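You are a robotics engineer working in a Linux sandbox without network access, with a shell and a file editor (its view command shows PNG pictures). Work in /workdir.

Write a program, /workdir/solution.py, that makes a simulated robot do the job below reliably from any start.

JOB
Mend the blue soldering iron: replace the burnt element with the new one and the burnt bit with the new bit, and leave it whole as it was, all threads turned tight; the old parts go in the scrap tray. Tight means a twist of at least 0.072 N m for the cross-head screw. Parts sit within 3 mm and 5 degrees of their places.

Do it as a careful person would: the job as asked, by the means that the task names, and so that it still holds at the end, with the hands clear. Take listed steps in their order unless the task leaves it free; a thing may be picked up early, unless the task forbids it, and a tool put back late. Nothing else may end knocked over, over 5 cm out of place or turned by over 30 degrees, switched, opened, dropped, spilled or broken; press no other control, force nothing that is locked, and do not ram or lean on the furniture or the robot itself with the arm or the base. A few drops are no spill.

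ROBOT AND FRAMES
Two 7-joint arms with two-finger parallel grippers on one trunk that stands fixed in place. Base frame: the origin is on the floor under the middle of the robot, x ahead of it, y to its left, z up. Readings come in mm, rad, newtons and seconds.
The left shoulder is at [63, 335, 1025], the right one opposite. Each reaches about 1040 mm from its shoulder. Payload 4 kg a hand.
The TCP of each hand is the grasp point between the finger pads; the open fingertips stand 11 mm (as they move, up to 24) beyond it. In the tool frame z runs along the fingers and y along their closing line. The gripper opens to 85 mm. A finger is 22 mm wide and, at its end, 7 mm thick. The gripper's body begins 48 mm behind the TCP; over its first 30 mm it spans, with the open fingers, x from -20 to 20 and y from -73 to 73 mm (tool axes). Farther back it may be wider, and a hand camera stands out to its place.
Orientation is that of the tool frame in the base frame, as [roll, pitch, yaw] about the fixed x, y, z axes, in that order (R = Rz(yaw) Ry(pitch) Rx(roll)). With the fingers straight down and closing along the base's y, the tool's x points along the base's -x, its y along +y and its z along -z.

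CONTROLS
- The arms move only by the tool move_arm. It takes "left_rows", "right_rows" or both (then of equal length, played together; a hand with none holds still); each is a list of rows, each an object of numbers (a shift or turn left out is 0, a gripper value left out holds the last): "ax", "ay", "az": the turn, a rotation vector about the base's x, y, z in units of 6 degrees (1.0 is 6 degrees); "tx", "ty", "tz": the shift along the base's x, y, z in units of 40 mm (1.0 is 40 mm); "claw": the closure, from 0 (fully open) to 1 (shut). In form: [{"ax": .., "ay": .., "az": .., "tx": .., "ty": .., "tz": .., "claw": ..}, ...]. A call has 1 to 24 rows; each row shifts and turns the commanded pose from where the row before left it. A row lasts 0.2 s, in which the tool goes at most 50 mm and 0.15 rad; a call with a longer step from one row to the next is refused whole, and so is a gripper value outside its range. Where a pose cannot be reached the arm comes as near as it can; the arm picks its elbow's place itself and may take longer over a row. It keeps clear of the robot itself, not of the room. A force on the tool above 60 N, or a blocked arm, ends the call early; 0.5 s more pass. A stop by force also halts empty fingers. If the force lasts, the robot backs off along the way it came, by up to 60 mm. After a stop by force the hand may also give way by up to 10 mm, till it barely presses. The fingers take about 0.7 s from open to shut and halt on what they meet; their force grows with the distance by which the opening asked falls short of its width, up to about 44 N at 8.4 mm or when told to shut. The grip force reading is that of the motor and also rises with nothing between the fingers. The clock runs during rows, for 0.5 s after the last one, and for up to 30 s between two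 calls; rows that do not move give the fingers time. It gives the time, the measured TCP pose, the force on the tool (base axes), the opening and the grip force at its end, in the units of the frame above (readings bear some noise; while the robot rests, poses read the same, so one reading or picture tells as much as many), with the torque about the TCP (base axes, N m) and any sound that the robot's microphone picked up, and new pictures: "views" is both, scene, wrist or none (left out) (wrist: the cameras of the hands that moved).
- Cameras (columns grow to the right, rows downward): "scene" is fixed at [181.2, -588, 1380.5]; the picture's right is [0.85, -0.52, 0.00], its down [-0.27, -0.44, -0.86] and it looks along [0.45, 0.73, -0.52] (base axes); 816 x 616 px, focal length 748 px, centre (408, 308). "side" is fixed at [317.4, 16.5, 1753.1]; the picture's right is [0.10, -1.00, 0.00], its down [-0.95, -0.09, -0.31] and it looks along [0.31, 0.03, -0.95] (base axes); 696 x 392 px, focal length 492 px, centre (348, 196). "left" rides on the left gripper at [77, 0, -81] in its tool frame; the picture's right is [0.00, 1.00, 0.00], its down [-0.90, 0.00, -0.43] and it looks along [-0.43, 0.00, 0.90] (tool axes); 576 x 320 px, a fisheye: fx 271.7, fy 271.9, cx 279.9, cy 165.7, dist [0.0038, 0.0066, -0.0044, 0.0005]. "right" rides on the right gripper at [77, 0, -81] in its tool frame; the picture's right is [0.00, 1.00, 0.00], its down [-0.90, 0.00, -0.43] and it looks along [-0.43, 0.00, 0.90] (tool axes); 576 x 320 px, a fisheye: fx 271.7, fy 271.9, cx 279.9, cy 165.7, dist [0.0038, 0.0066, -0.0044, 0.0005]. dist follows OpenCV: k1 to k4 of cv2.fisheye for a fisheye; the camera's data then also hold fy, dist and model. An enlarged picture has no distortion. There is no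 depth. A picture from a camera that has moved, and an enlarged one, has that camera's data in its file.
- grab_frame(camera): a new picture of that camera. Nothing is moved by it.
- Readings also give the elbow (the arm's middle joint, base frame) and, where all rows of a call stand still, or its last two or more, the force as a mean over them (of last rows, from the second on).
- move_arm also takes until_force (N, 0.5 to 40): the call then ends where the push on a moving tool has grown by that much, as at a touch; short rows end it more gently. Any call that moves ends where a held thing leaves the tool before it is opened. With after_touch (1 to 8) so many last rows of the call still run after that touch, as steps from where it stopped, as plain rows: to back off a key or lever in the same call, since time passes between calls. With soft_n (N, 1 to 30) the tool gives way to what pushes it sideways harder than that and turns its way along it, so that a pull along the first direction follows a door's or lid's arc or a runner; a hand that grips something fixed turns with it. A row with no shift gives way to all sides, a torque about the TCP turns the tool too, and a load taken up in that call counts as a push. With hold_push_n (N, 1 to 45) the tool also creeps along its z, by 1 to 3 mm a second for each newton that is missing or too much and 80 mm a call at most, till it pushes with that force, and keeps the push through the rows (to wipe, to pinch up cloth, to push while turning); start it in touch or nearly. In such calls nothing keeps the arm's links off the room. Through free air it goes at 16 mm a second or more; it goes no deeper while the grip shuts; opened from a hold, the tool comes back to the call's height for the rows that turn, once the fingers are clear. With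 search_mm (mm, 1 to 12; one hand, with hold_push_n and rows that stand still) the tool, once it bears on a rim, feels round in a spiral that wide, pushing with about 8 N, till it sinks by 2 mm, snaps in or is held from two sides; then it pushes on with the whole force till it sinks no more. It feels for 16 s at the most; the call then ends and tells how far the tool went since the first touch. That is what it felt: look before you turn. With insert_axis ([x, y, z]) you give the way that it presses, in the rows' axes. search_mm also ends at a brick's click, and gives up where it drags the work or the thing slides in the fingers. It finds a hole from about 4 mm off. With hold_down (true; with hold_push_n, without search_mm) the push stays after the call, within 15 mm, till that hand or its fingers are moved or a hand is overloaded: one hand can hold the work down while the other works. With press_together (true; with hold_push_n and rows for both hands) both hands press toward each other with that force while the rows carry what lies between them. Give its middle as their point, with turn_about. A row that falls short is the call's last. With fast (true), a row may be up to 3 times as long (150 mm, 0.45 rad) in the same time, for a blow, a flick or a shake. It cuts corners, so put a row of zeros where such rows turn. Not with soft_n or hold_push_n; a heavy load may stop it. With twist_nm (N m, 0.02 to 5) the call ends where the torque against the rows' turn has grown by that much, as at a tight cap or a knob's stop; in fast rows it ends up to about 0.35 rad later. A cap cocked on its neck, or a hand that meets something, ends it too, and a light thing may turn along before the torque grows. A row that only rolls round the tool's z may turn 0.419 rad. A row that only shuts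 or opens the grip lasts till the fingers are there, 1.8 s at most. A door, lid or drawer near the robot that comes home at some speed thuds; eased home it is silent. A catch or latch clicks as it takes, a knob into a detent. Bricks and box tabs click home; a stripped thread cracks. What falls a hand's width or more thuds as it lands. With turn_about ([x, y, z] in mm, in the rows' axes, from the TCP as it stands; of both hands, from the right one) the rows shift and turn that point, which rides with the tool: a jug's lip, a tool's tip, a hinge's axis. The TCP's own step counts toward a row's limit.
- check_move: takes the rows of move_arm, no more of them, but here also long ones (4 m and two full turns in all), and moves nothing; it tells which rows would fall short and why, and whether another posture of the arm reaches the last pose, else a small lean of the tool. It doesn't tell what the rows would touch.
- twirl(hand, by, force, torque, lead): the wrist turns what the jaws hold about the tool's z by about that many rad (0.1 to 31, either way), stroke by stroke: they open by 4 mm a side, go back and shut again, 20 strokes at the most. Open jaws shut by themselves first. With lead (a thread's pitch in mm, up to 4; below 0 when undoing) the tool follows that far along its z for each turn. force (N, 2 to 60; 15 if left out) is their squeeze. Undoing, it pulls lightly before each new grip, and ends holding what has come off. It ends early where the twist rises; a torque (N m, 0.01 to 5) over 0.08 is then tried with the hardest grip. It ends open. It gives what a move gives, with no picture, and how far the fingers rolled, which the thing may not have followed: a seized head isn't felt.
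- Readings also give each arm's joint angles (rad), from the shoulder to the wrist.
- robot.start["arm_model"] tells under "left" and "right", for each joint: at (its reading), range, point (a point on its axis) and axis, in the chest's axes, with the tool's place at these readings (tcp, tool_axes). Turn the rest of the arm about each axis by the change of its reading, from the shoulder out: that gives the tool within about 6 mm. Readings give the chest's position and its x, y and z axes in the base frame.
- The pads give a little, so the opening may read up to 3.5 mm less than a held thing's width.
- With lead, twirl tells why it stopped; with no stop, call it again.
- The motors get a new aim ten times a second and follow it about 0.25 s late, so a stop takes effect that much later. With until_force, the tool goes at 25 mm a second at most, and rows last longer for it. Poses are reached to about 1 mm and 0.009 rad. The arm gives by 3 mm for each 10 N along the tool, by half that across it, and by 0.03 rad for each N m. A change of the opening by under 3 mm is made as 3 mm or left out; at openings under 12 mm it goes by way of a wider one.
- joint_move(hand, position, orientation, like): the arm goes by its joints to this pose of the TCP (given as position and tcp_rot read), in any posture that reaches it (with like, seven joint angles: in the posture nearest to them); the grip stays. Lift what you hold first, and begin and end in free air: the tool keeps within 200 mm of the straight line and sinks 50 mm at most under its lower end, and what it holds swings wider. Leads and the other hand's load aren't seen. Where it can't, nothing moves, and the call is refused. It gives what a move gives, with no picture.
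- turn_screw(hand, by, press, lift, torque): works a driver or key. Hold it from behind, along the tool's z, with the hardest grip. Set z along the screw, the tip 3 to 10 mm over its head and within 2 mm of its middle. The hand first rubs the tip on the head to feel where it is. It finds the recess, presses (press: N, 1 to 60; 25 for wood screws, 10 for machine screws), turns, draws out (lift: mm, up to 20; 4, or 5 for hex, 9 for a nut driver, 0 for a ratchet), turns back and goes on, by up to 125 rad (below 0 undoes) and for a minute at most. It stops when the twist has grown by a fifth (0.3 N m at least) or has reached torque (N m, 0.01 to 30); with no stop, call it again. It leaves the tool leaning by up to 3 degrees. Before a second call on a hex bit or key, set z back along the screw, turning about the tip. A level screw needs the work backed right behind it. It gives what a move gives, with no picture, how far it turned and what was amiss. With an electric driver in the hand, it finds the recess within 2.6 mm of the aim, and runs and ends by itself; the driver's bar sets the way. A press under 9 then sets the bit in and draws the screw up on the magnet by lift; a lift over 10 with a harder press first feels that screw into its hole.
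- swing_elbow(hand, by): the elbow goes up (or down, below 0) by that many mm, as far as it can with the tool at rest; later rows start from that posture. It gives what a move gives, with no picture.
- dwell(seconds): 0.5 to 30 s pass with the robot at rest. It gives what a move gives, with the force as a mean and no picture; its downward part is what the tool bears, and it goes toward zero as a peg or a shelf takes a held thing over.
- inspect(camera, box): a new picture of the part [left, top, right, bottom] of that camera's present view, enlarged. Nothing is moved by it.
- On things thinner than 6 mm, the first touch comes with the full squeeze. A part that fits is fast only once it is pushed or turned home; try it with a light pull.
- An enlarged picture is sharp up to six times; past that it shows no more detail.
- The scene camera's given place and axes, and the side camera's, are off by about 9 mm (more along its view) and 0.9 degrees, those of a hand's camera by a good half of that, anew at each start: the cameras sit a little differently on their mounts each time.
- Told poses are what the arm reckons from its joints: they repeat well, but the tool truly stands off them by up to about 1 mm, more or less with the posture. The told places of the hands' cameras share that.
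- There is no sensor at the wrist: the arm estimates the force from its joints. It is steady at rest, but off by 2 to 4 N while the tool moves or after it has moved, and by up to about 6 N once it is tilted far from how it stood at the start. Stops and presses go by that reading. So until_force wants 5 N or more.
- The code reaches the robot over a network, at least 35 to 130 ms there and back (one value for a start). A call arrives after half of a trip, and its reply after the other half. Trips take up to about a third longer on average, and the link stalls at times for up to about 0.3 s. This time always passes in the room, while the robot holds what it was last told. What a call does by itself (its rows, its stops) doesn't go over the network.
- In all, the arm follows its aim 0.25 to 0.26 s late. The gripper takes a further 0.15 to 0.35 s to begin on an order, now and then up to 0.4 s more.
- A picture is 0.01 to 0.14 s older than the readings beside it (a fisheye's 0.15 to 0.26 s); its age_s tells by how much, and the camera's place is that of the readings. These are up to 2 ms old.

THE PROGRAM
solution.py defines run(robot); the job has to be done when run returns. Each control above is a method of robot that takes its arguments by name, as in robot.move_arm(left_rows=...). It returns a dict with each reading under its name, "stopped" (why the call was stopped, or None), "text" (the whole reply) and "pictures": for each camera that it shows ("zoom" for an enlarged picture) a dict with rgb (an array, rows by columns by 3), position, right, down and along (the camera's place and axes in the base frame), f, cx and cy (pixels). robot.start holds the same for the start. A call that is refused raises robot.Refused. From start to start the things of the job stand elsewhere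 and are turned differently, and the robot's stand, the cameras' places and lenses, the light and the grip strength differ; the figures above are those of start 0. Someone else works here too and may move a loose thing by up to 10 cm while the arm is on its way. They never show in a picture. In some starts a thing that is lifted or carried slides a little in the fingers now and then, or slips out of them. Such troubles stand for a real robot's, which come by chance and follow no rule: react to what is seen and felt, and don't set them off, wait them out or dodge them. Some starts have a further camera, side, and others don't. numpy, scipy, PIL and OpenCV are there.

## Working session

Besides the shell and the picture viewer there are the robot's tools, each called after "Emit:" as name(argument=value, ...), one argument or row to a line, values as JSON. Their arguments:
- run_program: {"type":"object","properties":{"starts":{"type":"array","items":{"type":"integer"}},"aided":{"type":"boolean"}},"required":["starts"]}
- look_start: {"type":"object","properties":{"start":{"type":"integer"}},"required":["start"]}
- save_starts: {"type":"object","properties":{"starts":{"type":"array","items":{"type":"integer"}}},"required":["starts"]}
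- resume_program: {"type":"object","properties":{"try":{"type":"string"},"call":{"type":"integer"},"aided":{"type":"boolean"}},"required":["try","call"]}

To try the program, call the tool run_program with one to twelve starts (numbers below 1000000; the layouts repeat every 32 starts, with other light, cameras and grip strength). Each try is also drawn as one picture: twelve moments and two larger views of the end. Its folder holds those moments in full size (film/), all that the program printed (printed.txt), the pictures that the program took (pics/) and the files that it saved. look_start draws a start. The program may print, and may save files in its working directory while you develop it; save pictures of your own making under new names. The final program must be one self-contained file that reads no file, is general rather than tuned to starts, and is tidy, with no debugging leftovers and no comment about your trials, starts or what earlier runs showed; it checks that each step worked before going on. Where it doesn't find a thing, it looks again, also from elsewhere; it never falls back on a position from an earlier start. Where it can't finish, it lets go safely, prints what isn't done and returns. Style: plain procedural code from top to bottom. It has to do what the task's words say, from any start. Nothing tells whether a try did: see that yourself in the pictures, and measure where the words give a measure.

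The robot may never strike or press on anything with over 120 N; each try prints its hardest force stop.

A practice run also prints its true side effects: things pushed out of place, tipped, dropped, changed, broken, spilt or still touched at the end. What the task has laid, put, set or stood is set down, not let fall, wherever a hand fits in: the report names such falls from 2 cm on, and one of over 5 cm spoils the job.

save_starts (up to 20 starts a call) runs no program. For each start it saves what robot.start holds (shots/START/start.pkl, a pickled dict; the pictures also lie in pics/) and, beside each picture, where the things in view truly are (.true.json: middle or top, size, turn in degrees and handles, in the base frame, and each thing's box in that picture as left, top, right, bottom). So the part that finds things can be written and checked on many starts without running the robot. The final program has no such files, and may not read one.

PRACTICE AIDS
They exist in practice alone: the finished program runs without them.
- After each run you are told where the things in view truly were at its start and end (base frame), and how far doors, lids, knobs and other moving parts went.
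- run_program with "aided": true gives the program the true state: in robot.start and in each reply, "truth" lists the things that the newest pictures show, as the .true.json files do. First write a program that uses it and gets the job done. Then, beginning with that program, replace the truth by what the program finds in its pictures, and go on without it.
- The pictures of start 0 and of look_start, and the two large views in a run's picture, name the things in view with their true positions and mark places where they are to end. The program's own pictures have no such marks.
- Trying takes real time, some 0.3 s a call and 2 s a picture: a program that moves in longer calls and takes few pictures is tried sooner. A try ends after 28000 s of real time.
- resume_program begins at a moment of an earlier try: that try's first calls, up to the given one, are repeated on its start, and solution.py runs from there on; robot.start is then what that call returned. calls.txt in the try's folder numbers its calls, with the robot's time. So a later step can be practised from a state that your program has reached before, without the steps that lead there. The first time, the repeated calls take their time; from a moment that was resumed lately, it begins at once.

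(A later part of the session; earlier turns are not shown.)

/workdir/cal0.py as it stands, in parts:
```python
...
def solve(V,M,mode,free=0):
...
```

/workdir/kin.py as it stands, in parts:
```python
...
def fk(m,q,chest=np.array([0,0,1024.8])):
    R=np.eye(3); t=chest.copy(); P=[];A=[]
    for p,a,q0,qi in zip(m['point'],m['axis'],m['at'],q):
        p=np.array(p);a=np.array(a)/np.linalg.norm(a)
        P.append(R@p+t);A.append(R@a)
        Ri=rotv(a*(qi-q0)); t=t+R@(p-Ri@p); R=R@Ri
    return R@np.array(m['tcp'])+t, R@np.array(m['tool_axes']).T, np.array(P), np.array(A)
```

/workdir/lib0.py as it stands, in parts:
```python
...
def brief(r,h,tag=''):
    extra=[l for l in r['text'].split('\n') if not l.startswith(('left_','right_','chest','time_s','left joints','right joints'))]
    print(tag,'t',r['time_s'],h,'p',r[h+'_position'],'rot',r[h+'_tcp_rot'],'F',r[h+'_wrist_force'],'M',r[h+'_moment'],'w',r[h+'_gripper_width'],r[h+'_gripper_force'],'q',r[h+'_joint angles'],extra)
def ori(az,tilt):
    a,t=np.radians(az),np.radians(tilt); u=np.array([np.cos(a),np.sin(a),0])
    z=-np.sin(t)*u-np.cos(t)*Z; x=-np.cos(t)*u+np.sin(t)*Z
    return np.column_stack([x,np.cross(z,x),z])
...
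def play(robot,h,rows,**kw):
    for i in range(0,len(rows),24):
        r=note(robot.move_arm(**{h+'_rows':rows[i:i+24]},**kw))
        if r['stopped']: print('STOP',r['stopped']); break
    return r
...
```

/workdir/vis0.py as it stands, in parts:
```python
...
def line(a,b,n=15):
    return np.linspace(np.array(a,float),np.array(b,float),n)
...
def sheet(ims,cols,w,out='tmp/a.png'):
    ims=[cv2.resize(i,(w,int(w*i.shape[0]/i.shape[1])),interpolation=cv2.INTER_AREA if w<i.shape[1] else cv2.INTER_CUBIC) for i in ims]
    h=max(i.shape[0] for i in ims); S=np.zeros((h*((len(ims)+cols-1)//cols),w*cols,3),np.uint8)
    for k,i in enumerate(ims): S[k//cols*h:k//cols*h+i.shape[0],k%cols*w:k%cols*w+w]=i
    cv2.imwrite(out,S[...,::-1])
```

View /workdir/tmp/a.png

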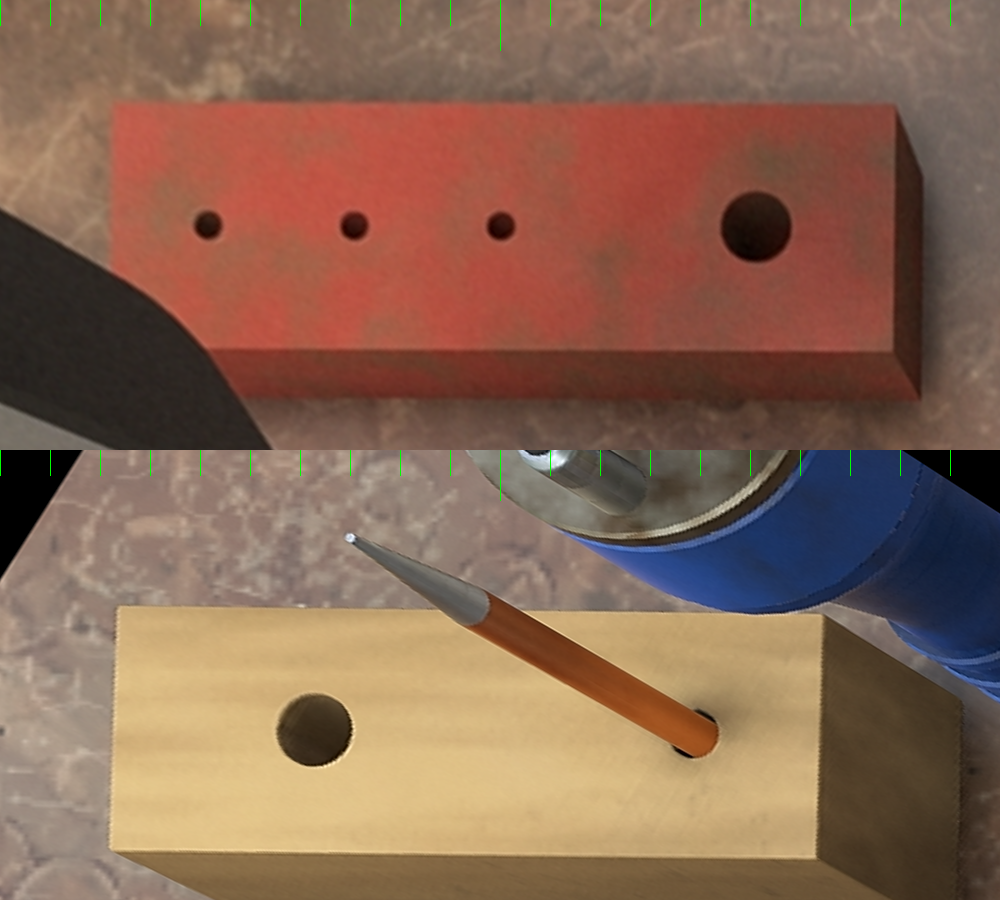

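```bash
cd /workdir; cat > t1.py <<'EOF'
import pickle
from vis0 import *
ims=[]
for st in (1,8,17,27):
    D=pickle.load(open(f'runs/010_start{st}/D.pkl','rb'))
    ims+=[list(p.values())[0]['rgb'] for tag,s,p,*_ in D if tag[0]=='survey']
sheet(ims,8,240)
import json,glob
for st in range(32):
    T={}
    for f in glob.glob(f'shots/{st}/pics/*.true.json'):
        for t in json.load(open(f)): T[t['name']]=t
    g=lambda n:[int(v) for v in T[n].get('centre',T[n].get('top'))[:2]] if n in T else None
    print(st,g('burnt element'),g('new element'),g('new bit'),g('iron scrap'),end=' | ' if st%2==0 else '\n')
EOF
python3 t1.py
```

```text
Traceback (most recent call last):
  File "/workdir/t1.py", line 12, in <module>
    for t in json.load(open(f)): T[t['name']]=t
                                   ~^^^^^^^^
TypeError: string indices must be integers, not 'str'
```

View /workdir/tmp/a.png

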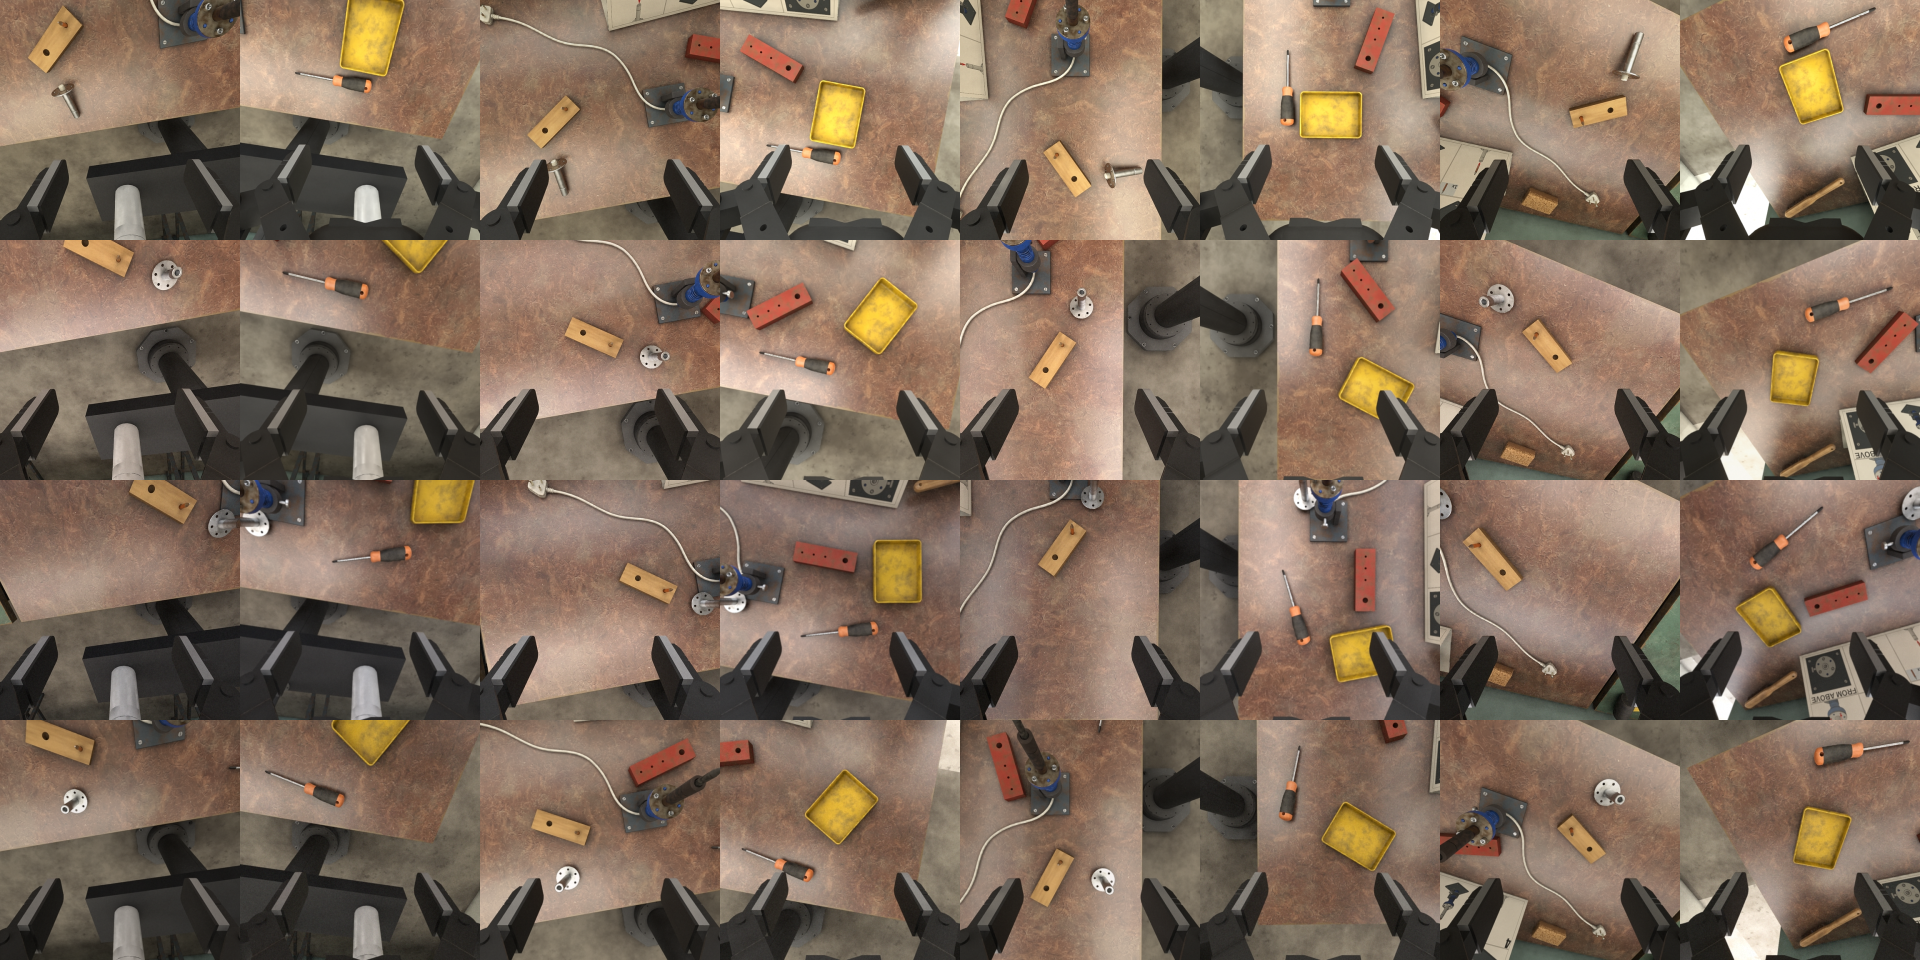

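```bash
mkdir -p /workdir/src; cd /workdir; cat > src/p1.py <<'EOF'
"""Mend the soldering iron: change its element and its bit.

Lengths are in mm. A pose is a pair (position, rotation matrix). The frame of a
round part has its origin at the part's foot and its z along the part's axis.
"""
import itertools

import cv2
import numpy as np
from scipy.optimize import least_squares
from scipy.spatial.transform import Rotation

X, Y, UP = np.eye(3)
HANDS = ("left", "right")
SIDE = {"left": 1, "right": -1}

state = {}      # the robot, its last reading, the cameras' mounts, the bench's height
things = {}     # name -> pose in the base frame, as last seen or set down
held = {}       # hand -> (name, pose in the tool frame)


class Failed(Exception):
    """A step did not work."""


class Dropped(Failed):
    """A thing has left the fingers."""


# ---------------------------------------------------------------- geometry

def unit(v):
    return v / np.linalg.norm(v, axis=-1, keepdims=True)


def turn(vector):
    return Rotation.from_rotvec(vector).as_matrix()


def turn_between(a, b):
    return Rotation.from_matrix(b @ np.swapaxes(a, -1, -2)).as_rotvec()


def about(axis, degrees):
    return turn(axis * np.radians(degrees))


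def heading(degrees):
    return about(UP, degrees) @ X


def bearing(v):
    return np.degrees(np.arctan2(v[1], v[0]))


def join(a, b):
    return a[0] + a[1] @ b[0], a[1] @ b[1]


def invert(a):
    return -a[1].T @ a[0], a[1].T


def place(frame, points):
    return np.asarray(points, float) @ frame[1].T + frame[0]


def shifted(frame, shift):
    return frame[0] + shift, frame[1]


def tool_axes(side, tilt):
    """The tool leans by tilt from straight down, its wrist toward the bearing side, its camera on top."""
    return about(UP, side) @ about(Y, tilt + 180)


# ---------------------------------------------------------------- readings and plain moves

def call(name, **args):
    state["now"] = reply = getattr(state["robot"], name)(**args)
    return reply


def reading(hand, name):
    return np.array(state["now"][hand + "_" + name], float)


def pose(hand):
    return reading(hand, "position"), Rotation.from_euler("xyz", reading(hand, "tcp_rot")).as_matrix()


def width(hand):
    return float(reading(hand, "gripper_width"))


def fingertip(opening):
    """How far the fingertips stand beyond the TCP."""
    return np.sqrt(57.5 ** 2 - (opening / 2 - 5.7) ** 2) - 33


def row(shift=(0, 0, 0), spin=(0, 0, 0)):
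    values = np.r_[np.asarray(shift) / 40, np.degrees(spin) / 6]
    return dict(zip(("tx", "ty", "tz", "ax", "ay", "az"), values.tolist()))


def check_grip(hand):
    if hand in held and width(hand) < THICKNESS[held[hand][0].split()[-1]] / 2:
        raise Dropped(held.pop(hand)[0])


def play(hand, rows, **how):
    """Run rows; tell why they were stopped, if they were."""
    for first in range(0, len(rows), 24):
        stopped = call("move_arm", **{hand + "_rows": rows[first:first + 24]}, **how)["stopped"]
        check_grip(hand)
        if stopped:
            return stopped
    return None


def shift_by(hand, shift, step=30, **how):
    count = int(np.linalg.norm(shift) / step) + 1
    return play(hand, [row(np.asarray(shift) / count)] * count, **how)


def move_to(hand, goal, step=30, **how):
    start = pose(hand)
    shift, spin = goal[0] - start[0], turn_between(start[1], goal[1])
    count = int(max(np.linalg.norm(shift) / step, np.linalg.norm(spin) / 0.14)) + 1
    return play(hand, [row(shift / count, spin / count)] * count, **how)


def settle(hand, point, goal, within=0.5, tries=4):
    """Nudge the tool until a point of the tool frame is at the goal."""
    for _ in range(tries):
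        miss = goal - place(pose(hand), point)
        if np.linalg.norm(miss) < within:
            break
        shift_by(hand, 0.85 * miss)


def set_fingers(hand, opening):
    call("move_arm", **{hand + "_rows": [{"claw": float(np.clip(1 - opening / 85, 0, 1))}]})


# ---------------------------------------------------------------- the arm's model

def chain(hand, angles):
    """Tool poses, joint points and joint axes for many sets of joint angles."""
    model = state["arms"][hand]
    axes = np.tile(np.array(state["now"]["chest axes"]).T, (len(angles), 1, 1))
    origin = np.tile(state["now"]["chest position"], (len(angles), 1))
    points, hinges = [], []
    for k in range(7):
        point, hinge = np.array(model["point"][k]), unit(np.array(model["axis"][k]))
        points.append(axes @ point + origin)
        hinges.append(axes @ hinge)
        axes = axes @ turn(np.outer(angles[:, k] - model["at"][k], hinge))
        origin = points[-1] - axes @ point
    return (axes @ model["tcp"] + origin, axes @ np.array(model["tool_axes"]).T,
            np.stack(points, 1), np.stack(hinges, 1))


def solve_joints(hand, angles, position, axes, rounds):
    """Damped inverse kinematics; gives the angles, the miss in mm and the nearness to a singular posture."""
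    low, high = np.array(state["arms"][hand]["range"]).T
    for _ in range(rounds):
        at, facing, points, hinges = chain(hand, angles)
        miss = np.hstack([(position - at) / 300, turn_between(facing, axes)])
        rates = np.concatenate([np.cross(hinges, at[:, None] - points) / 300, hinges], 2)
        gram = np.swapaxes(rates, 1, 2) @ rates
        step = (rates @ np.linalg.solve(gram + 1e-3 * np.eye(6), miss[..., None]))[..., 0]
        step /= np.maximum(1, np.abs(step).max(1, keepdims=True) / 0.5)
        angles = np.clip(angles + step, low + 0.06, high - 0.06)
    return angles, 300 * np.linalg.norm(miss, axis=1), np.sqrt(np.abs(np.linalg.eigvalsh(gram)[:, 0]))


def arm_balls(hand, angles, opening):
    """Balls that cover the hand and the forearm: their middles and radii."""
    at, facing, points, _ = chain(hand, angles)
    tip, half = fingertip(opening), opening / 2
    balls = [(77, 0, -105, 30), (45, 0, -120, 25), (0, 0, -70, 25)]
    balls += [(0, 0, z, 46) for z in (-115, -155, -195, -235, -275)] + [(0, 0, -310, 58)]
    for s in (-1, 1):
        balls += [(x, s * (half + y), tip - z, 0) for x in (-11, 11) for y, z in ((0, 0), (7, 0), (10, 18), (16, 38))]
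        balls += [(0, s * (half + 12), tip - 55, 17), (0, s * (half / 3 + 40), -63, 21)]
    balls = np.array(balls)
    middles = at[:, None] + balls[:, :3] @ np.swapaxes(facing, 1, 2)
    forearm = [points[:, 5] + (points[:, 3] - points[:, 5]) * f for f in (0.2, 0.4, 0.6, 0.8, 1)]
    return np.concatenate([middles, np.stack(forearm, 1)], 1), np.r_[balls[:, 3], [55] * 5]


def gaps(middles, radii, skip=()):
    """The room that each ball has from the bench and from the known things on it."""
    room = middles[..., 2] - state["bench"]
    for name, frame in things.items():
        if name in skip:
            continue
        for a, b, radius, top in BULK[name.split()[-1]]:
            a, b = place(frame, [a, b])
            run = (b - a)[:2]
            off = middles[..., :2] - a[:2]
            off = off - np.clip(off @ run / (run @ run + 1e-9), 0, 1)[..., None] * run
            out, over = np.linalg.norm(off, axis=-1) - radius, middles[..., 2] - max(a[2], b[2]) - top
            room = np.minimum(room, np.hypot(np.maximum(out, 0), np.maximum(over, 0))
                              + np.minimum(np.maximum(out, over), 0))
    return room - radii


def clearance(hand, angles, opening, skip=(), load=False):
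    """The least room of the arm, and with load of what it holds, in each posture."""
    middles, radii = arm_balls(hand, angles, opening)
    room = (gaps(middles, radii, skip) - np.minimum(radii, 30) / 3).min(1)
    other = HANDS[hand == "left"]
    theirs, their_radii = arm_balls(other, reading(other, "joint angles")[None], width(other))
    big, their_big = radii > 20, their_radii > 20
    apart = np.linalg.norm(middles[:, big, None] - theirs[0, their_big], axis=-1)
    room = np.minimum(room, (apart - radii[big, None] - their_radii[their_big]).min((1, 2)) - 10)
    if load and hand in held:
        name, grasp = held[hand]
        at, facing, _, _ = chain(hand, angles)
        ends = [(end, radius) for a, b, radius, _ in BULK[name.split()[-1]] for end in np.linspace(a, b, 4)]
        middles = at[:, None] + place(grasp, [end for end, _ in ends]) @ np.swapaxes(facing, 1, 2)
        room = np.minimum(room, gaps(middles, np.array([radius for _, radius in ends]), skip).min(1))
    return room


def rate_routes(hand, routes, opening, skip=()):
    """For each route, a list of tool poses: its cost and the best posture to begin it in."""
    here = reading(hand, "joint angles")
    seeds = [here] + [[here[0] / 2, 0.6, 0, 1.5, roll, pitch, spin] for roll, pitch in ((0, 1), (0, -0.6), (1.5, 1), (-1.5, 1))
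                      for spin in (-2, 0, 2)]
    positions = np.repeat([[p for p, _ in route] for route in routes], len(seeds), 0)
    axes = np.repeat([[a for _, a in route] for route in routes], len(seeds), 0)
    low, high = np.array(state["arms"][hand]["range"]).T
    first = angles = solve_joints(hand, np.tile(seeds, (len(routes), 1)), positions[:, 0], axes[:, 0], 20)[0]
    worst = np.zeros(len(angles))
    for k in range(positions.shape[1]):
        angles, miss, ease = solve_joints(hand, angles, positions[:, k], axes[:, k], 5)
        margin = np.minimum(angles - low, high - angles).min(1)
        room = clearance(hand, angles, opening, skip)
        worst = np.maximum(worst, 10 * np.maximum(miss - 0.5, 0) + 20 * np.maximum(0.3 - margin, 0)
                           + 60 * np.maximum(0.12 - ease, 0) + 10 * np.maximum(0.5 - room, 0)
                           + 0.15 * np.maximum(12 - room, 0) + np.maximum(np.abs(angles[:, 2]) - 0.8, 0))
    cost = (worst + 0.3 * np.abs(first - here).max(1)).reshape(len(routes), -1)
    return cost.min(1), first.reshape(len(routes), -1, 7)[np.arange(len(routes)), cost.argmin(1)]


def travel(hand, goal):
    """Go by the joints to a posture, on the lowest way that is clear."""
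    ends = np.array([reading(hand, "joint angles"), goal])
    at, facing, points, _ = chain(hand, ends)
    inward = unit((points[:, 1] - at) * (1, 1, 0))
    ways = [ends]
    for height, back in ((100, 0), (160, 0), (220, 0), (290, 0), (290, 80), (360, 60), (360, 160)):
        raised = at + back * inward
        raised[:, 2] = np.maximum(at[:, 2], state["bench"] + height)
        ways.append(np.vstack([ends[0], solve_joints(hand, ends, raised, facing, 10)[0], ends[1]]))
    wanted = min(20, clearance(hand, ends, width(hand), load=True).min() - 2)
    rooms = [clearance(hand, np.vstack([np.linspace(a, b, 25) for a, b in zip(way, way[1:])]), width(hand), load=True).min()
             for way in ways]
    way = ways[int(np.argmax(np.minimum(rooms, wanted)))]
    if max(rooms) < min(wanted, 3):
        raise Failed("no clear way for the %s arm" % hand)
    for a, b in zip(way, way[1:]):
        for angles in np.linspace(a, b, int(np.ceil(np.abs(b - a)[:6].max() / 1.0 - 0.005)) + 1)[1:]:
            at, facing, _, _ = chain(hand, angles[None])
            stopped = call("joint_move", hand=hand, position=at[0].tolist(), like=angles.tolist(),
                           orientation=Rotation.from_matrix(facing[0]).as_euler("xyz").tolist())["stopped"]
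            check_grip(hand)
            if stopped:
                raise Failed("the %s arm was stopped on its way" % hand)


def begin_route(hand, routes, opening, skip=(), extra=0):
    """Choose the best of the routes, go to its first pose and give its number."""
    costs, postures = rate_routes(hand, routes, opening, skip)
    best = int(np.argmin(costs + extra))
    if costs[best] > 12:
        raise Failed("the %s hand finds no way to get there" % hand)
    travel(hand, postures[best])
    return best


def park(hand):
    begin_route(hand, [[(np.array([380, 430 * SIDE[hand], state["bench"] + 380]), tool_axes(side, 10))]
                       for side in (120, 180, 240)], width(hand))
EOF
cat > src/p2.py <<'EOF'


# ---------------------------------------------------------------- the things' shapes

THICKNESS = {"screw": 9, "bit": 8, "element": 18, "driver": 26}
# Room that a thing takes up: walls from a to b in its frame, their half width and their height above the line.
BULK = {
    "screw": [((0, 0, 3), (0, 0, 15), 4.5, 4)],
    "bit": [((0, 0, 4), (0, 0, 58), 4, 4)],
    "element": [((0, 0, 9), (0, 0, 90), 9, 9), ((-21, 0, 11), (21, 0, 11), 9, 1), ((0, -21, 11), (0, 21, 11), 9, 1)],
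    "driver": [((0, 0, 17), (0, 0, 87), 17, 17), ((0, 0, 100), (0, 0, 201), 3, 3)],
    "iron": [((0, 0, 0), (0, 0, 0), 30, 0), ((-10, 0, -60), (10, 0, -60), 48, 0)],
    "tray": [(a, b, 3, 25) for a, b in zip([(-77, -57, 0), (77, -57, 0), (77, 57, 0), (-77, 57, 0)],
                                          [(77, -57, 0), (77, 57, 0), (-77, 57, 0), (-77, -57, 0)])],
    "rack": [((-60, 0, 0), (60, 0, 0), 28, 22)],
    "spares": [((-50, 0, 0), (50, 0, 0), 28, 22)],
}
EOF
cat > src/dev.py <<'EOF'


# ================= development only
import pickle, time
np.set_printoptions(precision=2, suppress=True, linewidth=200)
TRUE = {}
LOG = []
_call = call
def call(name, **args):
    r = _call(name, **args)
    state['calls'] = state.get('calls', 0) + 1
    seen = {}
    for t in r.get('truth') or []:
        seen.setdefault(t['name'], []).append(t)
    TRUE.update(seen)
    if r.get('stopped'): print('   STOP', name, r['stopped'][:150])
    extra = [l for l in r['text'].split('\n') if not l.startswith(('left_', 'right_', 'chest', 'time_s', 'stopped', 'truth')) and l.strip()]
    if extra and name not in ('inspect', 'grab_frame'): print('   TEXT', name, [e[:200] for e in extra])
    return r
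def say(tag, h):
    print(tag, 't', state['now']['time_s'], h, pose(h)[0], 'F', reading(h, 'wrist_force'), 'M', reading(h, 'moment'), 'w', width(h), 'q', reading(h, 'joint angles'))
def keep(tag, hand, r):
    pic = dict(list(r['pictures'].values())[0])
    LOG.append(dict(tag=tag, hand=hand, pic=pic, pose={h: pose(h) for h in HANDS}, w={h: width(h) for h in HANDS}, truth=r.get('truth')))
def dump():
    pickle.dump(dict(log=LOG, true=TRUE, arms=state['arms'], now={k: v for k, v in state['now'].items() if k != 'pictures'}), open('D.pkl', 'wb'))
EOF
cat > e.py <<'EOF'
def run(robot):
    state.update(robot=robot, now=robot.start, arms=robot.start['arm_model'], bench=740.)
    t0=time.time()
    things['iron']=(np.array([625,70,1010.]),np.eye(3)); BULK['iron']=[((0,-100,0),(0,100,0),60,0)]
    for hand in HANDS:
        s=SIDE[hand]
        for x,y,z,side,tilt in ((560,260,1090,20,0),(580,330,1080,90,25),(500,230,1080,170,30),(600,250,1100,170,5)):
            goal=(np.array([x,y*s,z],float),tool_axes(side*s,tilt))
            c,q=rate_routes(hand,[[goal]],85)
            t=state['now']['time_s']
            travel(hand,q[0])
            print(hand,c,q[0],'dq',reading(hand,'joint angles')-q[0],'dp',pose(hand)[0]-goal[0],round(state['now']['time_s']-t,1))
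            keep('survey',hand,call('inspect',camera=hand,box=[120,0,440,320]))
        keep('open',hand,call('inspect',camera=hand,box=[130,180,430,320]))
        set_fingers(hand,9)
        keep('shut',hand,call('inspect',camera=hand,box=[230,180,330,280]))
        set_fingers(hand,85)
        park(hand)
        say('park',hand)
    dump()
    print('real',time.time()-t0)
EOF
cat src/p1.py src/p2.py src/dev.py e.py > solution.py
cat > t1.py <<'EOF'
exec(open('solution.py').read())
d=pickle.load(open('shots/0/start.pkl','rb'))
state.update(now=d,arms=d['arm_model'],bench=740.)
things['iron']=(np.array([625,70,1010.]),np.eye(3)); BULK['iron']=[((0,-100,0),(0,100,0),60,0)]
print(tool_axes(30,20)); print(chain('left',reading('left','joint angles')[None])[:2],pose('left'))
for hand in HANDS:
    s=SIDE[hand]
    for x,y,z,side,tilt in ((560,260,1090,20,0),(580,330,1080,90,25),(500,230,1080,170,30),(600,250,1100,170,5)):
        t=time.time();print(rate_routes(hand,[[(np.array([x,y*s,z],float),tool_axes(side*s,tilt))]],85),time.time()-t)
exec(open('lib0.py').read()); print(ori(30,20))
EOF
python3 t1.py
```

```text
[[-0.81 -0.5  -0.3 ]
 [-0.47  0.87 -0.17]
 [ 0.34  0.   -0.94]]
(array([[ 327.43,  184.44, 1198.07]]), array([[[-1.,  0., -0.],
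        [ 0.,  1.,  0.],
        [ 0.,  0., -1.]]])) (array([ 327.8,  184.2, 1197.8]), array([[-1.,  0., -0.],
       [ 0.,  1.,  0.],
       [ 0.,  0., -1.]]))
(array([0.14]), array([[ 0.24,  0.47,  0.18,  1.11, -0.08,  1.57,  2.72]])) 0.013611793518066406
(array([0.2]), array([[ 0.01,  0.58,  0.52,  1.1 , -0.67,  1.71,  1.99]])) 0.009571552276611328
(array([0.82]), array([[ 0.08, -0.  , -0.17,  1.89,  0.05,  0.73, -0.1 ]])) 0.0095977783203125
(array([0.73]), array([[ 0.42,  0.53,  0.54,  1.03, -0.28,  1.56,  0.21]])) 0.009397029876708984
(array([0.13]), array([[ 0.25,  0.47,  0.2 ,  1.11, -0.09,  1.57,  2.72]])) 0.00948786735534668
(array([0.21]), array([[-0.03,  0.57,  0.42,  1.09, -0.63,  1.69,  1.96]])) 0.009418249130249023
(array([0.76]), array([[ 0.09, -0.  , -0.15,  1.89,  0.05,  0.73, -0.1 ]])) 0.009341955184936523
(array([0.67]), array([[ 0.44,  0.54,  0.58,  1.03, -0.31,  1.57,  0.23]])) 0.009416580200195312
[[-0.81 -0.5  -0.3 ]
 [-0.47  0.87 -0.17]
 [ 0.34  0.   -0.94]]
```

Emit:
run_program(
  starts=[0,1,2,3],
  aided=true,
)

```text
start 0: the program crashed; ended at 2 s after 2 calls; force stops 0; side effects: none; picture: runs/017_start0/film.png
truly, at the start (base frame, mm): new element middle [552.0, 212.0, 789.0], turned 19.0 degrees; new bit middle [655.0, 275.0, 777.0], turned -89.0 degrees; cross-head screw middle [636.0, 101.0, 882.0], turned -90.0 degrees; cross-head screw middle [603.0, 120.0, 882.0], turned -90.0 degrees; burnt element middle [625.0, 120.0, 918.0], turned -90.0 degrees; burnt bit middle [625.0, 120.0, 977.0], turned -90.0 degrees; iron scrap top [656.0, -192.0, 744.0], turned -108.0 degrees
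truly, at the end (base frame, mm): new element middle [552.0, 212.0, 789.0], turned 19.0 degrees; new bit middle [655.0, 275.0, 777.0], turned -89.0 degrees; cross-head screw middle [636.0, 101.0, 882.0], turned -90.0 degrees; cross-head screw middle [636.0, 139.0, 882.0], turned -90.0 degrees; cross-head screw middle [603.0, 120.0, 882.0], turned -90.0 degrees; burnt element middle [625.0, 120.0, 918.0], turned -90.0 degrees; burnt bit middle [625.0, 120.0, 977.0], turned -90.0 degrees; iron scrap top [656.0, -192.0, 744.0], turned -108.0 degrees; spares block middle [654.0, 320.0, 751.0], turned -89.0 degrees; white mains cord middle [792.0, 292.0, 745.0]
left [0.14] [ 0.24  0.47  0.18  1.11 -0.08  1.57  2.72] dq [-0.01  0.   -0.02 -0.01  0.01  0.01 -0.01] dp [ 0.3  0.  -0.3] 2.2
Traceback (most recent call last):
  File "solution.py", line 343, in run
    keep('survey',hand,call('inspect',camera=hand,box=[120,0,440,320]))
    ~~~~^^^^^^^^^^^^^^^^^^^^^^^^^^^^^^^^^^^^^^^^^^^^^^^^^^^^^^^^^^^^^^^
  File "solution.py", line 328, in keep
    LOG.append(dict(tag=tag, hand=hand, pic=pic, pose={h: pose(h) for h in HANDS}, w={h: width(h) for h in HANDS}, truth=r.get('truth')))
                                                          ~~~~^^^
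  File "solution.py", line 89, in pose
    return reading(hand, "position"), Rotation.from_euler("xyz", reading(hand, "tcp_rot")).as_matrix()
           ~~~~~~~^^^^^^^^^^^^^^^^^^
  File "solution.py", line 85, in reading
    return np.array(state["now"][hand + "_" + name], float)
                    ~~~~~~~~~~~~^^^^^^^^^^^^^^^^^^^
KeyError: 'left_position'

start 1: the program crashed; ended at 3 s after 2 calls; force stops 0; side effects: none; picture: runs/017_start1/film.png
truly, at the start (base frame, mm): new element middle [452.0, 423.0, 760.0], turned 107.0 degrees; new bit middle [620.0, 376.0, 777.0], turned -55.0 degrees; cross-head screw middle [586.0, 101.0, 882.0], turned -90.0 degrees; cross-head screw middle [586.0, 139.0, 882.0], turned -90.0 degrees; cross-head screw middle [553.0, 120.0, 882.0], turned -90.0 degrees; burnt element middle [575.0, 120.0, 918.0], turned -90.0 degrees; burnt bit middle [575.0, 120.0, 977.0], turned -90.0 degrees; iron scrap top [585.0, -230.0, 744.0], turned -90.0 degrees
truly, at the end (base frame, mm): new element middle [452.0, 423.0, 760.0], turned 107.0 degrees; new bit middle [620.0, 376.0, 777.0], turned -55.0 degrees; cross-head screw middle [586.0, 101.0, 882.0], turned -90.0 degrees; cross-head screw middle [586.0, 139.0, 882.0], turned -90.0 degrees; cross-head screw middle [553.0, 120.0, 882.0], turned -90.0 degrees; burnt element middle [575.0, 120.0, 918.0], turned -90.0 degrees; burnt bit middle [575.0, 120.0, 977.0], turned -90.0 degrees; iron scrap top [585.0, -230.0, 744.0], turned -90.0 degrees; spares block middle [594.0, 413.0, 751.0], turned -55.0 degrees; white mains cord middle [742.0, 292.0, 745.0]
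left [0.26] [ 0.27  0.47  0.23  1.11 -0.11  1.57  2.74] dq [ 0.    0.    0.01  0.   -0.   -0.    0.  ] dp [ 0.4  0.5 -0.5] 3.0
Traceback (most recent call last):
  File "solution.py", line 343, in run
    keep('survey',hand,call('inspect',camera=hand,box=[120,0,440,320]))
    ~~~~^^^^^^^^^^^^^^^^^^^^^^^^^^^^^^^^^^^^^^^^^^^^^^^^^^^^^^^^^^^^^^^
  File "solution.py", line 328, in keep
    LOG.append(dict(tag=tag, hand=hand, pic=pic, pose={h: pose(h) for h in HANDS}, w={h: width(h) for h in HANDS}, truth=r.get('truth')))
                                                          ~~~~^^^
  File "solution.py", line 89, in pose
    return reading(hand, "position"), Rotation.from_euler("xyz", reading(hand, "tcp_rot")).as_matrix()
           ~~~~~~~^^^^^^^^^^^^^^^^^^
  File "solution.py", line 85, in reading
    return np.array(state["now"][hand + "_" + name], float)
                    ~~~~~~~~~~~~^^^^^^^^^^^^^^^^^^^
KeyError: 'left_position'

start 2: the program crashed; ended at 3 s after 2 calls; force stops 0; side effects: none; picture: runs/017_start2/film.png
truly, at the start (base frame, mm): new element middle [527.0, 131.0, 789.0], turned 70.0 degrees; new bit middle [604.0, 243.0, 777.0], turned -119.0 degrees; cross-head screw middle [636.0, 1.0, 882.0], turned -90.0 degrees; cross-head screw middle [603.0, 20.0, 882.0], turned -90.0 degrees; burnt element middle [625.0, 20.0, 918.0], turned -90.0 degrees; burnt bit middle [625.0, 20.0, 977.0], turned -90.0 degrees; iron scrap top [693.0, -386.0, 744.0], turned -103.0 degrees; cross screwdriver middle [516.0, -214.0, 755.0], turned 99.0 degrees
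truly, at the end (base frame, mm): new element middle [527.0, 131.0, 789.0], turned 70.0 degrees; new bit middle [604.0, 243.0, 777.0], turned -119.0 degrees; cross-head screw middle [636.0, 1.0, 882.0], turned -90.0 degrees; cross-head screw middle [636.0, 39.0, 882.0], turned -90.0 degrees; cross-head screw middle [603.0, 20.0, 882.0], turned -90.0 degrees; burnt element middle [625.0, 20.0, 918.0], turned -90.0 degrees; burnt bit middle [625.0, 20.0, 977.0], turned -90.0 degrees; iron scrap top [693.0, -386.0, 744.0], turned -103.0 degrees; spares block middle [626.0, 282.0, 751.0], turned -119.0 degrees; cross screwdriver middle [516.0, -214.0, 755.0], turned 99.0 degrees; white mains cord middle [792.0, 192.0, 745.0]
left [0.1] [ 0.24  0.47  0.19  1.11 -0.08  1.57  2.72] dq [-0.01 -0.   -0.02 -0.    0.01  0.   -0.01] dp [-0.2 -0.8  0.6] 2.5
Traceback (most recent call last):
  File "solution.py", line 343, in run
    keep('survey',hand,call('inspect',camera=hand,box=[120,0,440,320]))
    ~~~~^^^^^^^^^^^^^^^^^^^^^^^^^^^^^^^^^^^^^^^^^^^^^^^^^^^^^^^^^^^^^^^
  File "solution.py", line 328, in keep
    LOG.append(dict(tag=tag, hand=hand, pic=pic, pose={h: pose(h) for h in HANDS}, w={h: width(h) for h in HANDS}, truth=r.get('truth')))
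                                                          ~~~~^^^
  File "solution.py", line 89, in pose
    return reading(hand, "position"), Rotation.from_euler("xyz", reading(hand, "tcp_rot")).as_matrix()
           ~~~~~~~^^^^^^^^^^^^^^^^^^
  File "solution.py", line 85, in reading
    return np.array(state["now"][hand + "_" + name], float)
                    ~~~~~~~~~~~~^^^^^^^^^^^^^^^^^^^
KeyError: 'left_position'

start 3: the program crashed; ended at 2 s after 2 calls; force stops 0; side effects: none; picture: runs/017_start3/film.png
truly, at the start (base frame, mm): new element middle [550.0, 232.0, 789.0], turned -80.0 degrees; new bit middle [683.0, 296.0, 777.0], turned -83.0 degrees; cross-head screw middle [686.0, 89.0, 882.0], turned -90.0 degrees; cross-head screw middle [653.0, 70.0, 882.0], turned -90.0 degrees; burnt element middle [675.0, 70.0, 918.0], turned -90.0 degrees; burnt bit middle [675.0, 70.0, 977.0], turned -90.0 degrees; iron scrap top [730.0, -316.0, 744.0], turned -81.0 degrees; cross screwdriver middle [540.0, -126.0, 755.0], turned 65.0 degrees
truly, at the end (base frame, mm): new element middle [550.0, 232.0, 789.0], turned -80.0 degrees; new bit middle [683.0, 296.0, 777.0], turned -83.0 degrees; cross-head screw middle [686.0, 51.0, 882.0], turned -90.0 degrees; cross-head screw middle [686.0, 89.0, 882.0], turned -90.0 degrees; cross-head screw middle [653.0, 70.0, 882.0], turned -90.0 degrees; burnt element middle [675.0, 70.0, 918.0], turned -90.0 degrees; burnt bit middle [675.0, 70.0, 977.0], turned -90.0 degrees; iron scrap top [730.0, -316.0, 744.0], turned -81.0 degrees; spares block middle [678.0, 341.0, 751.0], turned -83.0 degrees; cross screwdriver middle [540.0, -126.0, 755.0], turned 65.0 degrees; white mains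 cord middle [842.0, 242.0, 745.0]
left [0.12] [ 0.24  0.47  0.18  1.11 -0.08  1.57  2.72] dq [-0.01  0.   -0.02 -0.    0.01  0.    0.  ] dp [0.6 0.3 0.2] 2.0
Traceback (most recent call last):
  File "solution.py", line 343, in run
    keep('survey',hand,call('inspect',camera=hand,box=[120,0,440,320]))
    ~~~~^^^^^^^^^^^^^^^^^^^^^^^^^^^^^^^^^^^^^^^^^^^^^^^^^^^^^^^^^^^^^^^
  File "solution.py", line 328, in keep
    LOG.append(dict(tag=tag, hand=hand, pic=pic, pose={h: pose(h) for h in HANDS}, w={h: width(h) for h in HANDS}, truth=r.get('truth')))
                                                          ~~~~^^^
  File "solution.py", line 89, in pose
    return reading(hand, "position"), Rotation.from_euler("xyz", reading(hand, "tcp_rot")).as_matrix()
           ~~~~~~~^^^^^^^^^^^^^^^^^^
  File "solution.py", line 85, in reading
    return np.array(state["now"][hand + "_" + name], float)
                    ~~~~~~~~~~~~^^^^^^^^^^^^^^^^^^^
KeyError: 'left_position'
```

```bash
cd /workdir; python3 - <<'EOF'
s=open('src/p1.py').read()
s=s.replace('''    state["now"] = reply = getattr(state["robot"], name)(**args)
    return reply
''','''    reply = getattr(state["robot"], name)(**args)
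    if "left_position" in reply:
        state["now"] = reply
    return reply
''')
open('src/p1.py','w').write(s)
s=open('src/dev.py').read()
s+='''
_log = open('log.txt', 'w')
def print(*a, **k):
    _log.write(' '.join(str(v) for v in a) + '\\n'); _log.flush()
def snap(tag, hand, point, half):
    p, R = pose(hand)
    d = (np.array(point, float) - p) @ R - (77, 0, -81)
    c = d @ np.array([[0, 1, 0], [-.9031, 0, -.4293], [-.4293, 0, .9031]]).T
    r = np.hypot(*c[:2]); uv = c[:2] / r * np.arctan2(r, c[2]) * 271.7 + (280, 166)
    s = min(159, half / np.linalg.norm(d) * 271.7)
    uv = np.clip(uv, s, np.array([576, 320]) - s)
    keep(tag, hand, call('inspect', camera=hand, box=[int(v) for v in (*(uv - s), *(uv + s))]))
def nearest(name, xy):
    return min(TRUE[name], key=lambda t: np.hypot(*(np.array(t['centre'][:2]) - xy[:2])))
'''
open('src/dev.py','w').write(s)
EOF
cat > e.py <<'EOF'
def grip_pose(frame, side, tilt, height, spot):
    axes = frame[1] @ tool_axes(side, tilt)
    return place(frame, (0, 0, height)) - axes @ spot, axes
def screw_grip(frame, side, tilt):
    c=max(0,(tilt-66)/8)+.5
    a=np.radians(tilt)
    return grip_pose(frame, side, tilt, 11, np.array([-11-c*np.cos(a),0,24.5-c*np.sin(a)]))
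def backed(p,d): return p[0]-p[1][:,2]*d,p[1]
I3=np.eye(3)
def st(tag,xy):
    say(tag,'right'); t=nearest('cross-head screw',xy); 
    print('      foot',place(pose('right'),G[0]) if G else '', 'true',t['centre'],t['tilt'],t['foot_top_z'])
G=None
def fetch(frame,sides):
    global G
    h='right'
    set_fingers(h,17)
    grips=[screw_grip(frame,s,t) for s in sides for t in (66,74)]
    k=begin_route(h,[[backed(g,45),g,shifted(g,20*UP)] for g in grips],17)
    print('chosen',sides[k//2],k%2); g=grips[k]
    snap('pre',h,frame[0],45)
    move_to(h,backed(g,8)); move_to(h,g); settle(h,(0,0,20),place(g,(0,0,20))); st('at',frame[0])
    snap('at',h,frame[0],25)
    G=join(invert(pose(h)),frame)
    set_fingers(h,0); st('shut',frame[0])
    shift_by(h,16*UP,step=4); st('lifted',frame[0]); held[h]=('screw',G)
    snap('held',h,place(pose(h),G[0]),20)
def trial(foot,off,search=True):
    h='right'
    settle(h,G[0],foot+UP*12+off); settle(h,G[0],foot+UP*7+off,.4); st('above %s'%off,foot)
    shift_by(h,-10*UP,step=2,until_force=6); st('  down',foot)
    if place(pose(h),G[0])[2]>foot[2]+1.5 and search:
        play(h,[row()]*2,hold_push_n=8,search_mm=3,insert_axis=[0,0,-1]); st('  search',foot)
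def run(robot):
    global G
    state.update(robot=robot, now=robot.start, arms=pickle.load(open('/workdir/shots/0/start.pkl','rb'))['arm_model'], bench=740.)
    t0=time.time()
    F=lambda x,y,z,yaw=0:(np.array([x,y,z],float),about(UP,yaw))
    things.update({'iron':F(625,120,879),'old element':F(625,120,869),'new element':F(552,212,740),'new bit':F(655,275,746),'rack':F(726,-1,740,-124),'tray':F(656,-191,740,-108),'spares':F(654,320,740,-89)})
    shift_by('left',np.array([0,0,20.]));shift_by('left',np.array([-150,100,40.]))
    park('left'); say('parked','left')
    h='right'
    seat=F(603,120,877)
    fetch(seat,[160,180,200])
    for off in ((0,0),(0,.8),(.8,0),(0,-1.5),(-1.5,0),(1.8,1.8)):
        trial(seat[0],np.r_[off,0]); shift_by(h,14*UP,step=4)
    hole=place(things['rack'],(-30,0,13))
    move_to(h,backed(pose(h),40))
    sides=np.arange(0,360,15)
    goals=[join((hole,about(UP,s)),invert(G)) for s in sides]
    k=begin_route(h,[[shifted(g,35*UP),shifted(g,UP*2),backed(g,30)] for g in goals],17); print('rack side',sides[k])
    snap('rack',h,hole,90)
    trial(hole+UP*4,np.zeros(3)); shift_by(h,-6*UP,step=2,until_force=6); st('  deeper',hole)
    snap('rack in',h,hole,25)
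    set_fingers(h,17); st('open',hole); del held[h]
    move_to(h,backed(pose(h),40)); snap('parked',h,hole,25); st('away',hole)
    t=nearest('cross-head screw',hole)
    fetch((np.r_[hole[:2],t['foot_top_z'][0]],I3),list(np.arange(120,300,20)))
    shift_by(h,15*UP)
    sides=np.arange(0,360,5)
    goals=[join((seat[0],about(UP,s)),invert(G)) for s in sides]
    k=begin_route(h,[[backed(shifted(g,20*UP),30),shifted(g,20*UP),g,backed(g,30)] for g in goals],17); print('iron side',bearing(-goals[k][1][:,2]))
    snap('iron',h,seat[0],45)
    move_to(h,shifted(goals[k],20*UP))
    trial(seat[0],np.zeros(3))
    set_fingers(h,17); st('open',seat[0]); del held[h]
    move_to(h,backed(pose(h),40)); snap('back',h,seat[0],25); st('away',seat[0])
    dump()
    print('real',time.time()-t0)
EOF
cat src/p1.py src/p2.py src/dev.py e.py > solution.py
```

```text
(no output)
```

Emit:
resume_program(
  try="runs/012_start0",
  call=136,
  aided=true,
)

```text
start 0: the program crashed; ended at 352 s after 64 calls; force stops 0; side effects: bay screwdriver is still touched; picture: runs/018_start0/film.png
truly, at the start (base frame, mm): new element middle [552.0, 212.0, 789.0], turned 19.0 degrees; new bit middle [655.0, 275.0, 777.0], turned -89.0 degrees; cross-head screw middle [636.0, 101.0, 882.0], turned -90.0 degrees; cross-head screw middle [603.0, 120.0, 882.0], turned -90.0 degrees; burnt element middle [625.0, 120.0, 918.0], turned -90.0 degrees; burnt bit middle [625.0, 120.0, 977.0], turned -90.0 degrees; iron scrap top [656.0, -192.0, 744.0], turned -108.0 degrees
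truly, at the end (base frame, mm): new element middle [552.0, 212.0, 789.0], turned 19.0 degrees; new bit middle [655.0, 275.0, 777.0], turned -89.0 degrees; cross-head screw middle [636.0, 101.0, 882.0], turned -90.0 degrees; cross-head screw middle [636.0, 139.0, 882.0], turned -90.0 degrees; cross-head screw middle [609.0, 112.0, 887.0], turned 42.0 degrees; burnt element middle [625.0, 120.0, 918.0], turned -90.0 degrees; burnt bit middle [623.0, -165.0, 748.0], turned -74.0 degrees; iron scrap top [656.0, -191.0, 744.0], turned -108.0 degrees; cross screwdriver middle [380.0, 433.0, 1066.0], turned 71.0 degrees; screw block middle [726.0, -1.0, 751.0], turned -124.0 degrees; spares block middle [654.0, 320.0, 751.0], turned -89.0 degrees; white mains cord middle [792.0, 292.0, 745.0]; scrap tray middle [656.0, -191.0, 752.0], turned -108.0 degrees; leaflet middle [965.0, 31.0, 873.0], turned -96.0 degrees
Traceback (most recent call last):
  File "solution.py", line 392, in run
    trial(seat[0],np.r_[off,0]); shift_by(h,14*UP,step=4)
    ~~~~~^^^^^^^^^^^^^^^^^^^^^^
  File "solution.py", line 379, in trial
    play(h,[row()]*2,hold_push_n=8,search_mm=3,insert_axis=[0,0,-1]); st('  search',foot)
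    ~~~~^^^^^^^^^^^^^^^^^^^^^^^^^^^^^^^^^^^^^^^^^^^^^^^^^^^^^^^^^^^^
  File "solution.py", line 117, in play
    check_grip(hand)
    ~~~~~~~~~~^^^^^^
  File "solution.py", line 110, in check_grip
    raise Dropped(held.pop(hand)[0])
<run_path>.Dropped: screw
```

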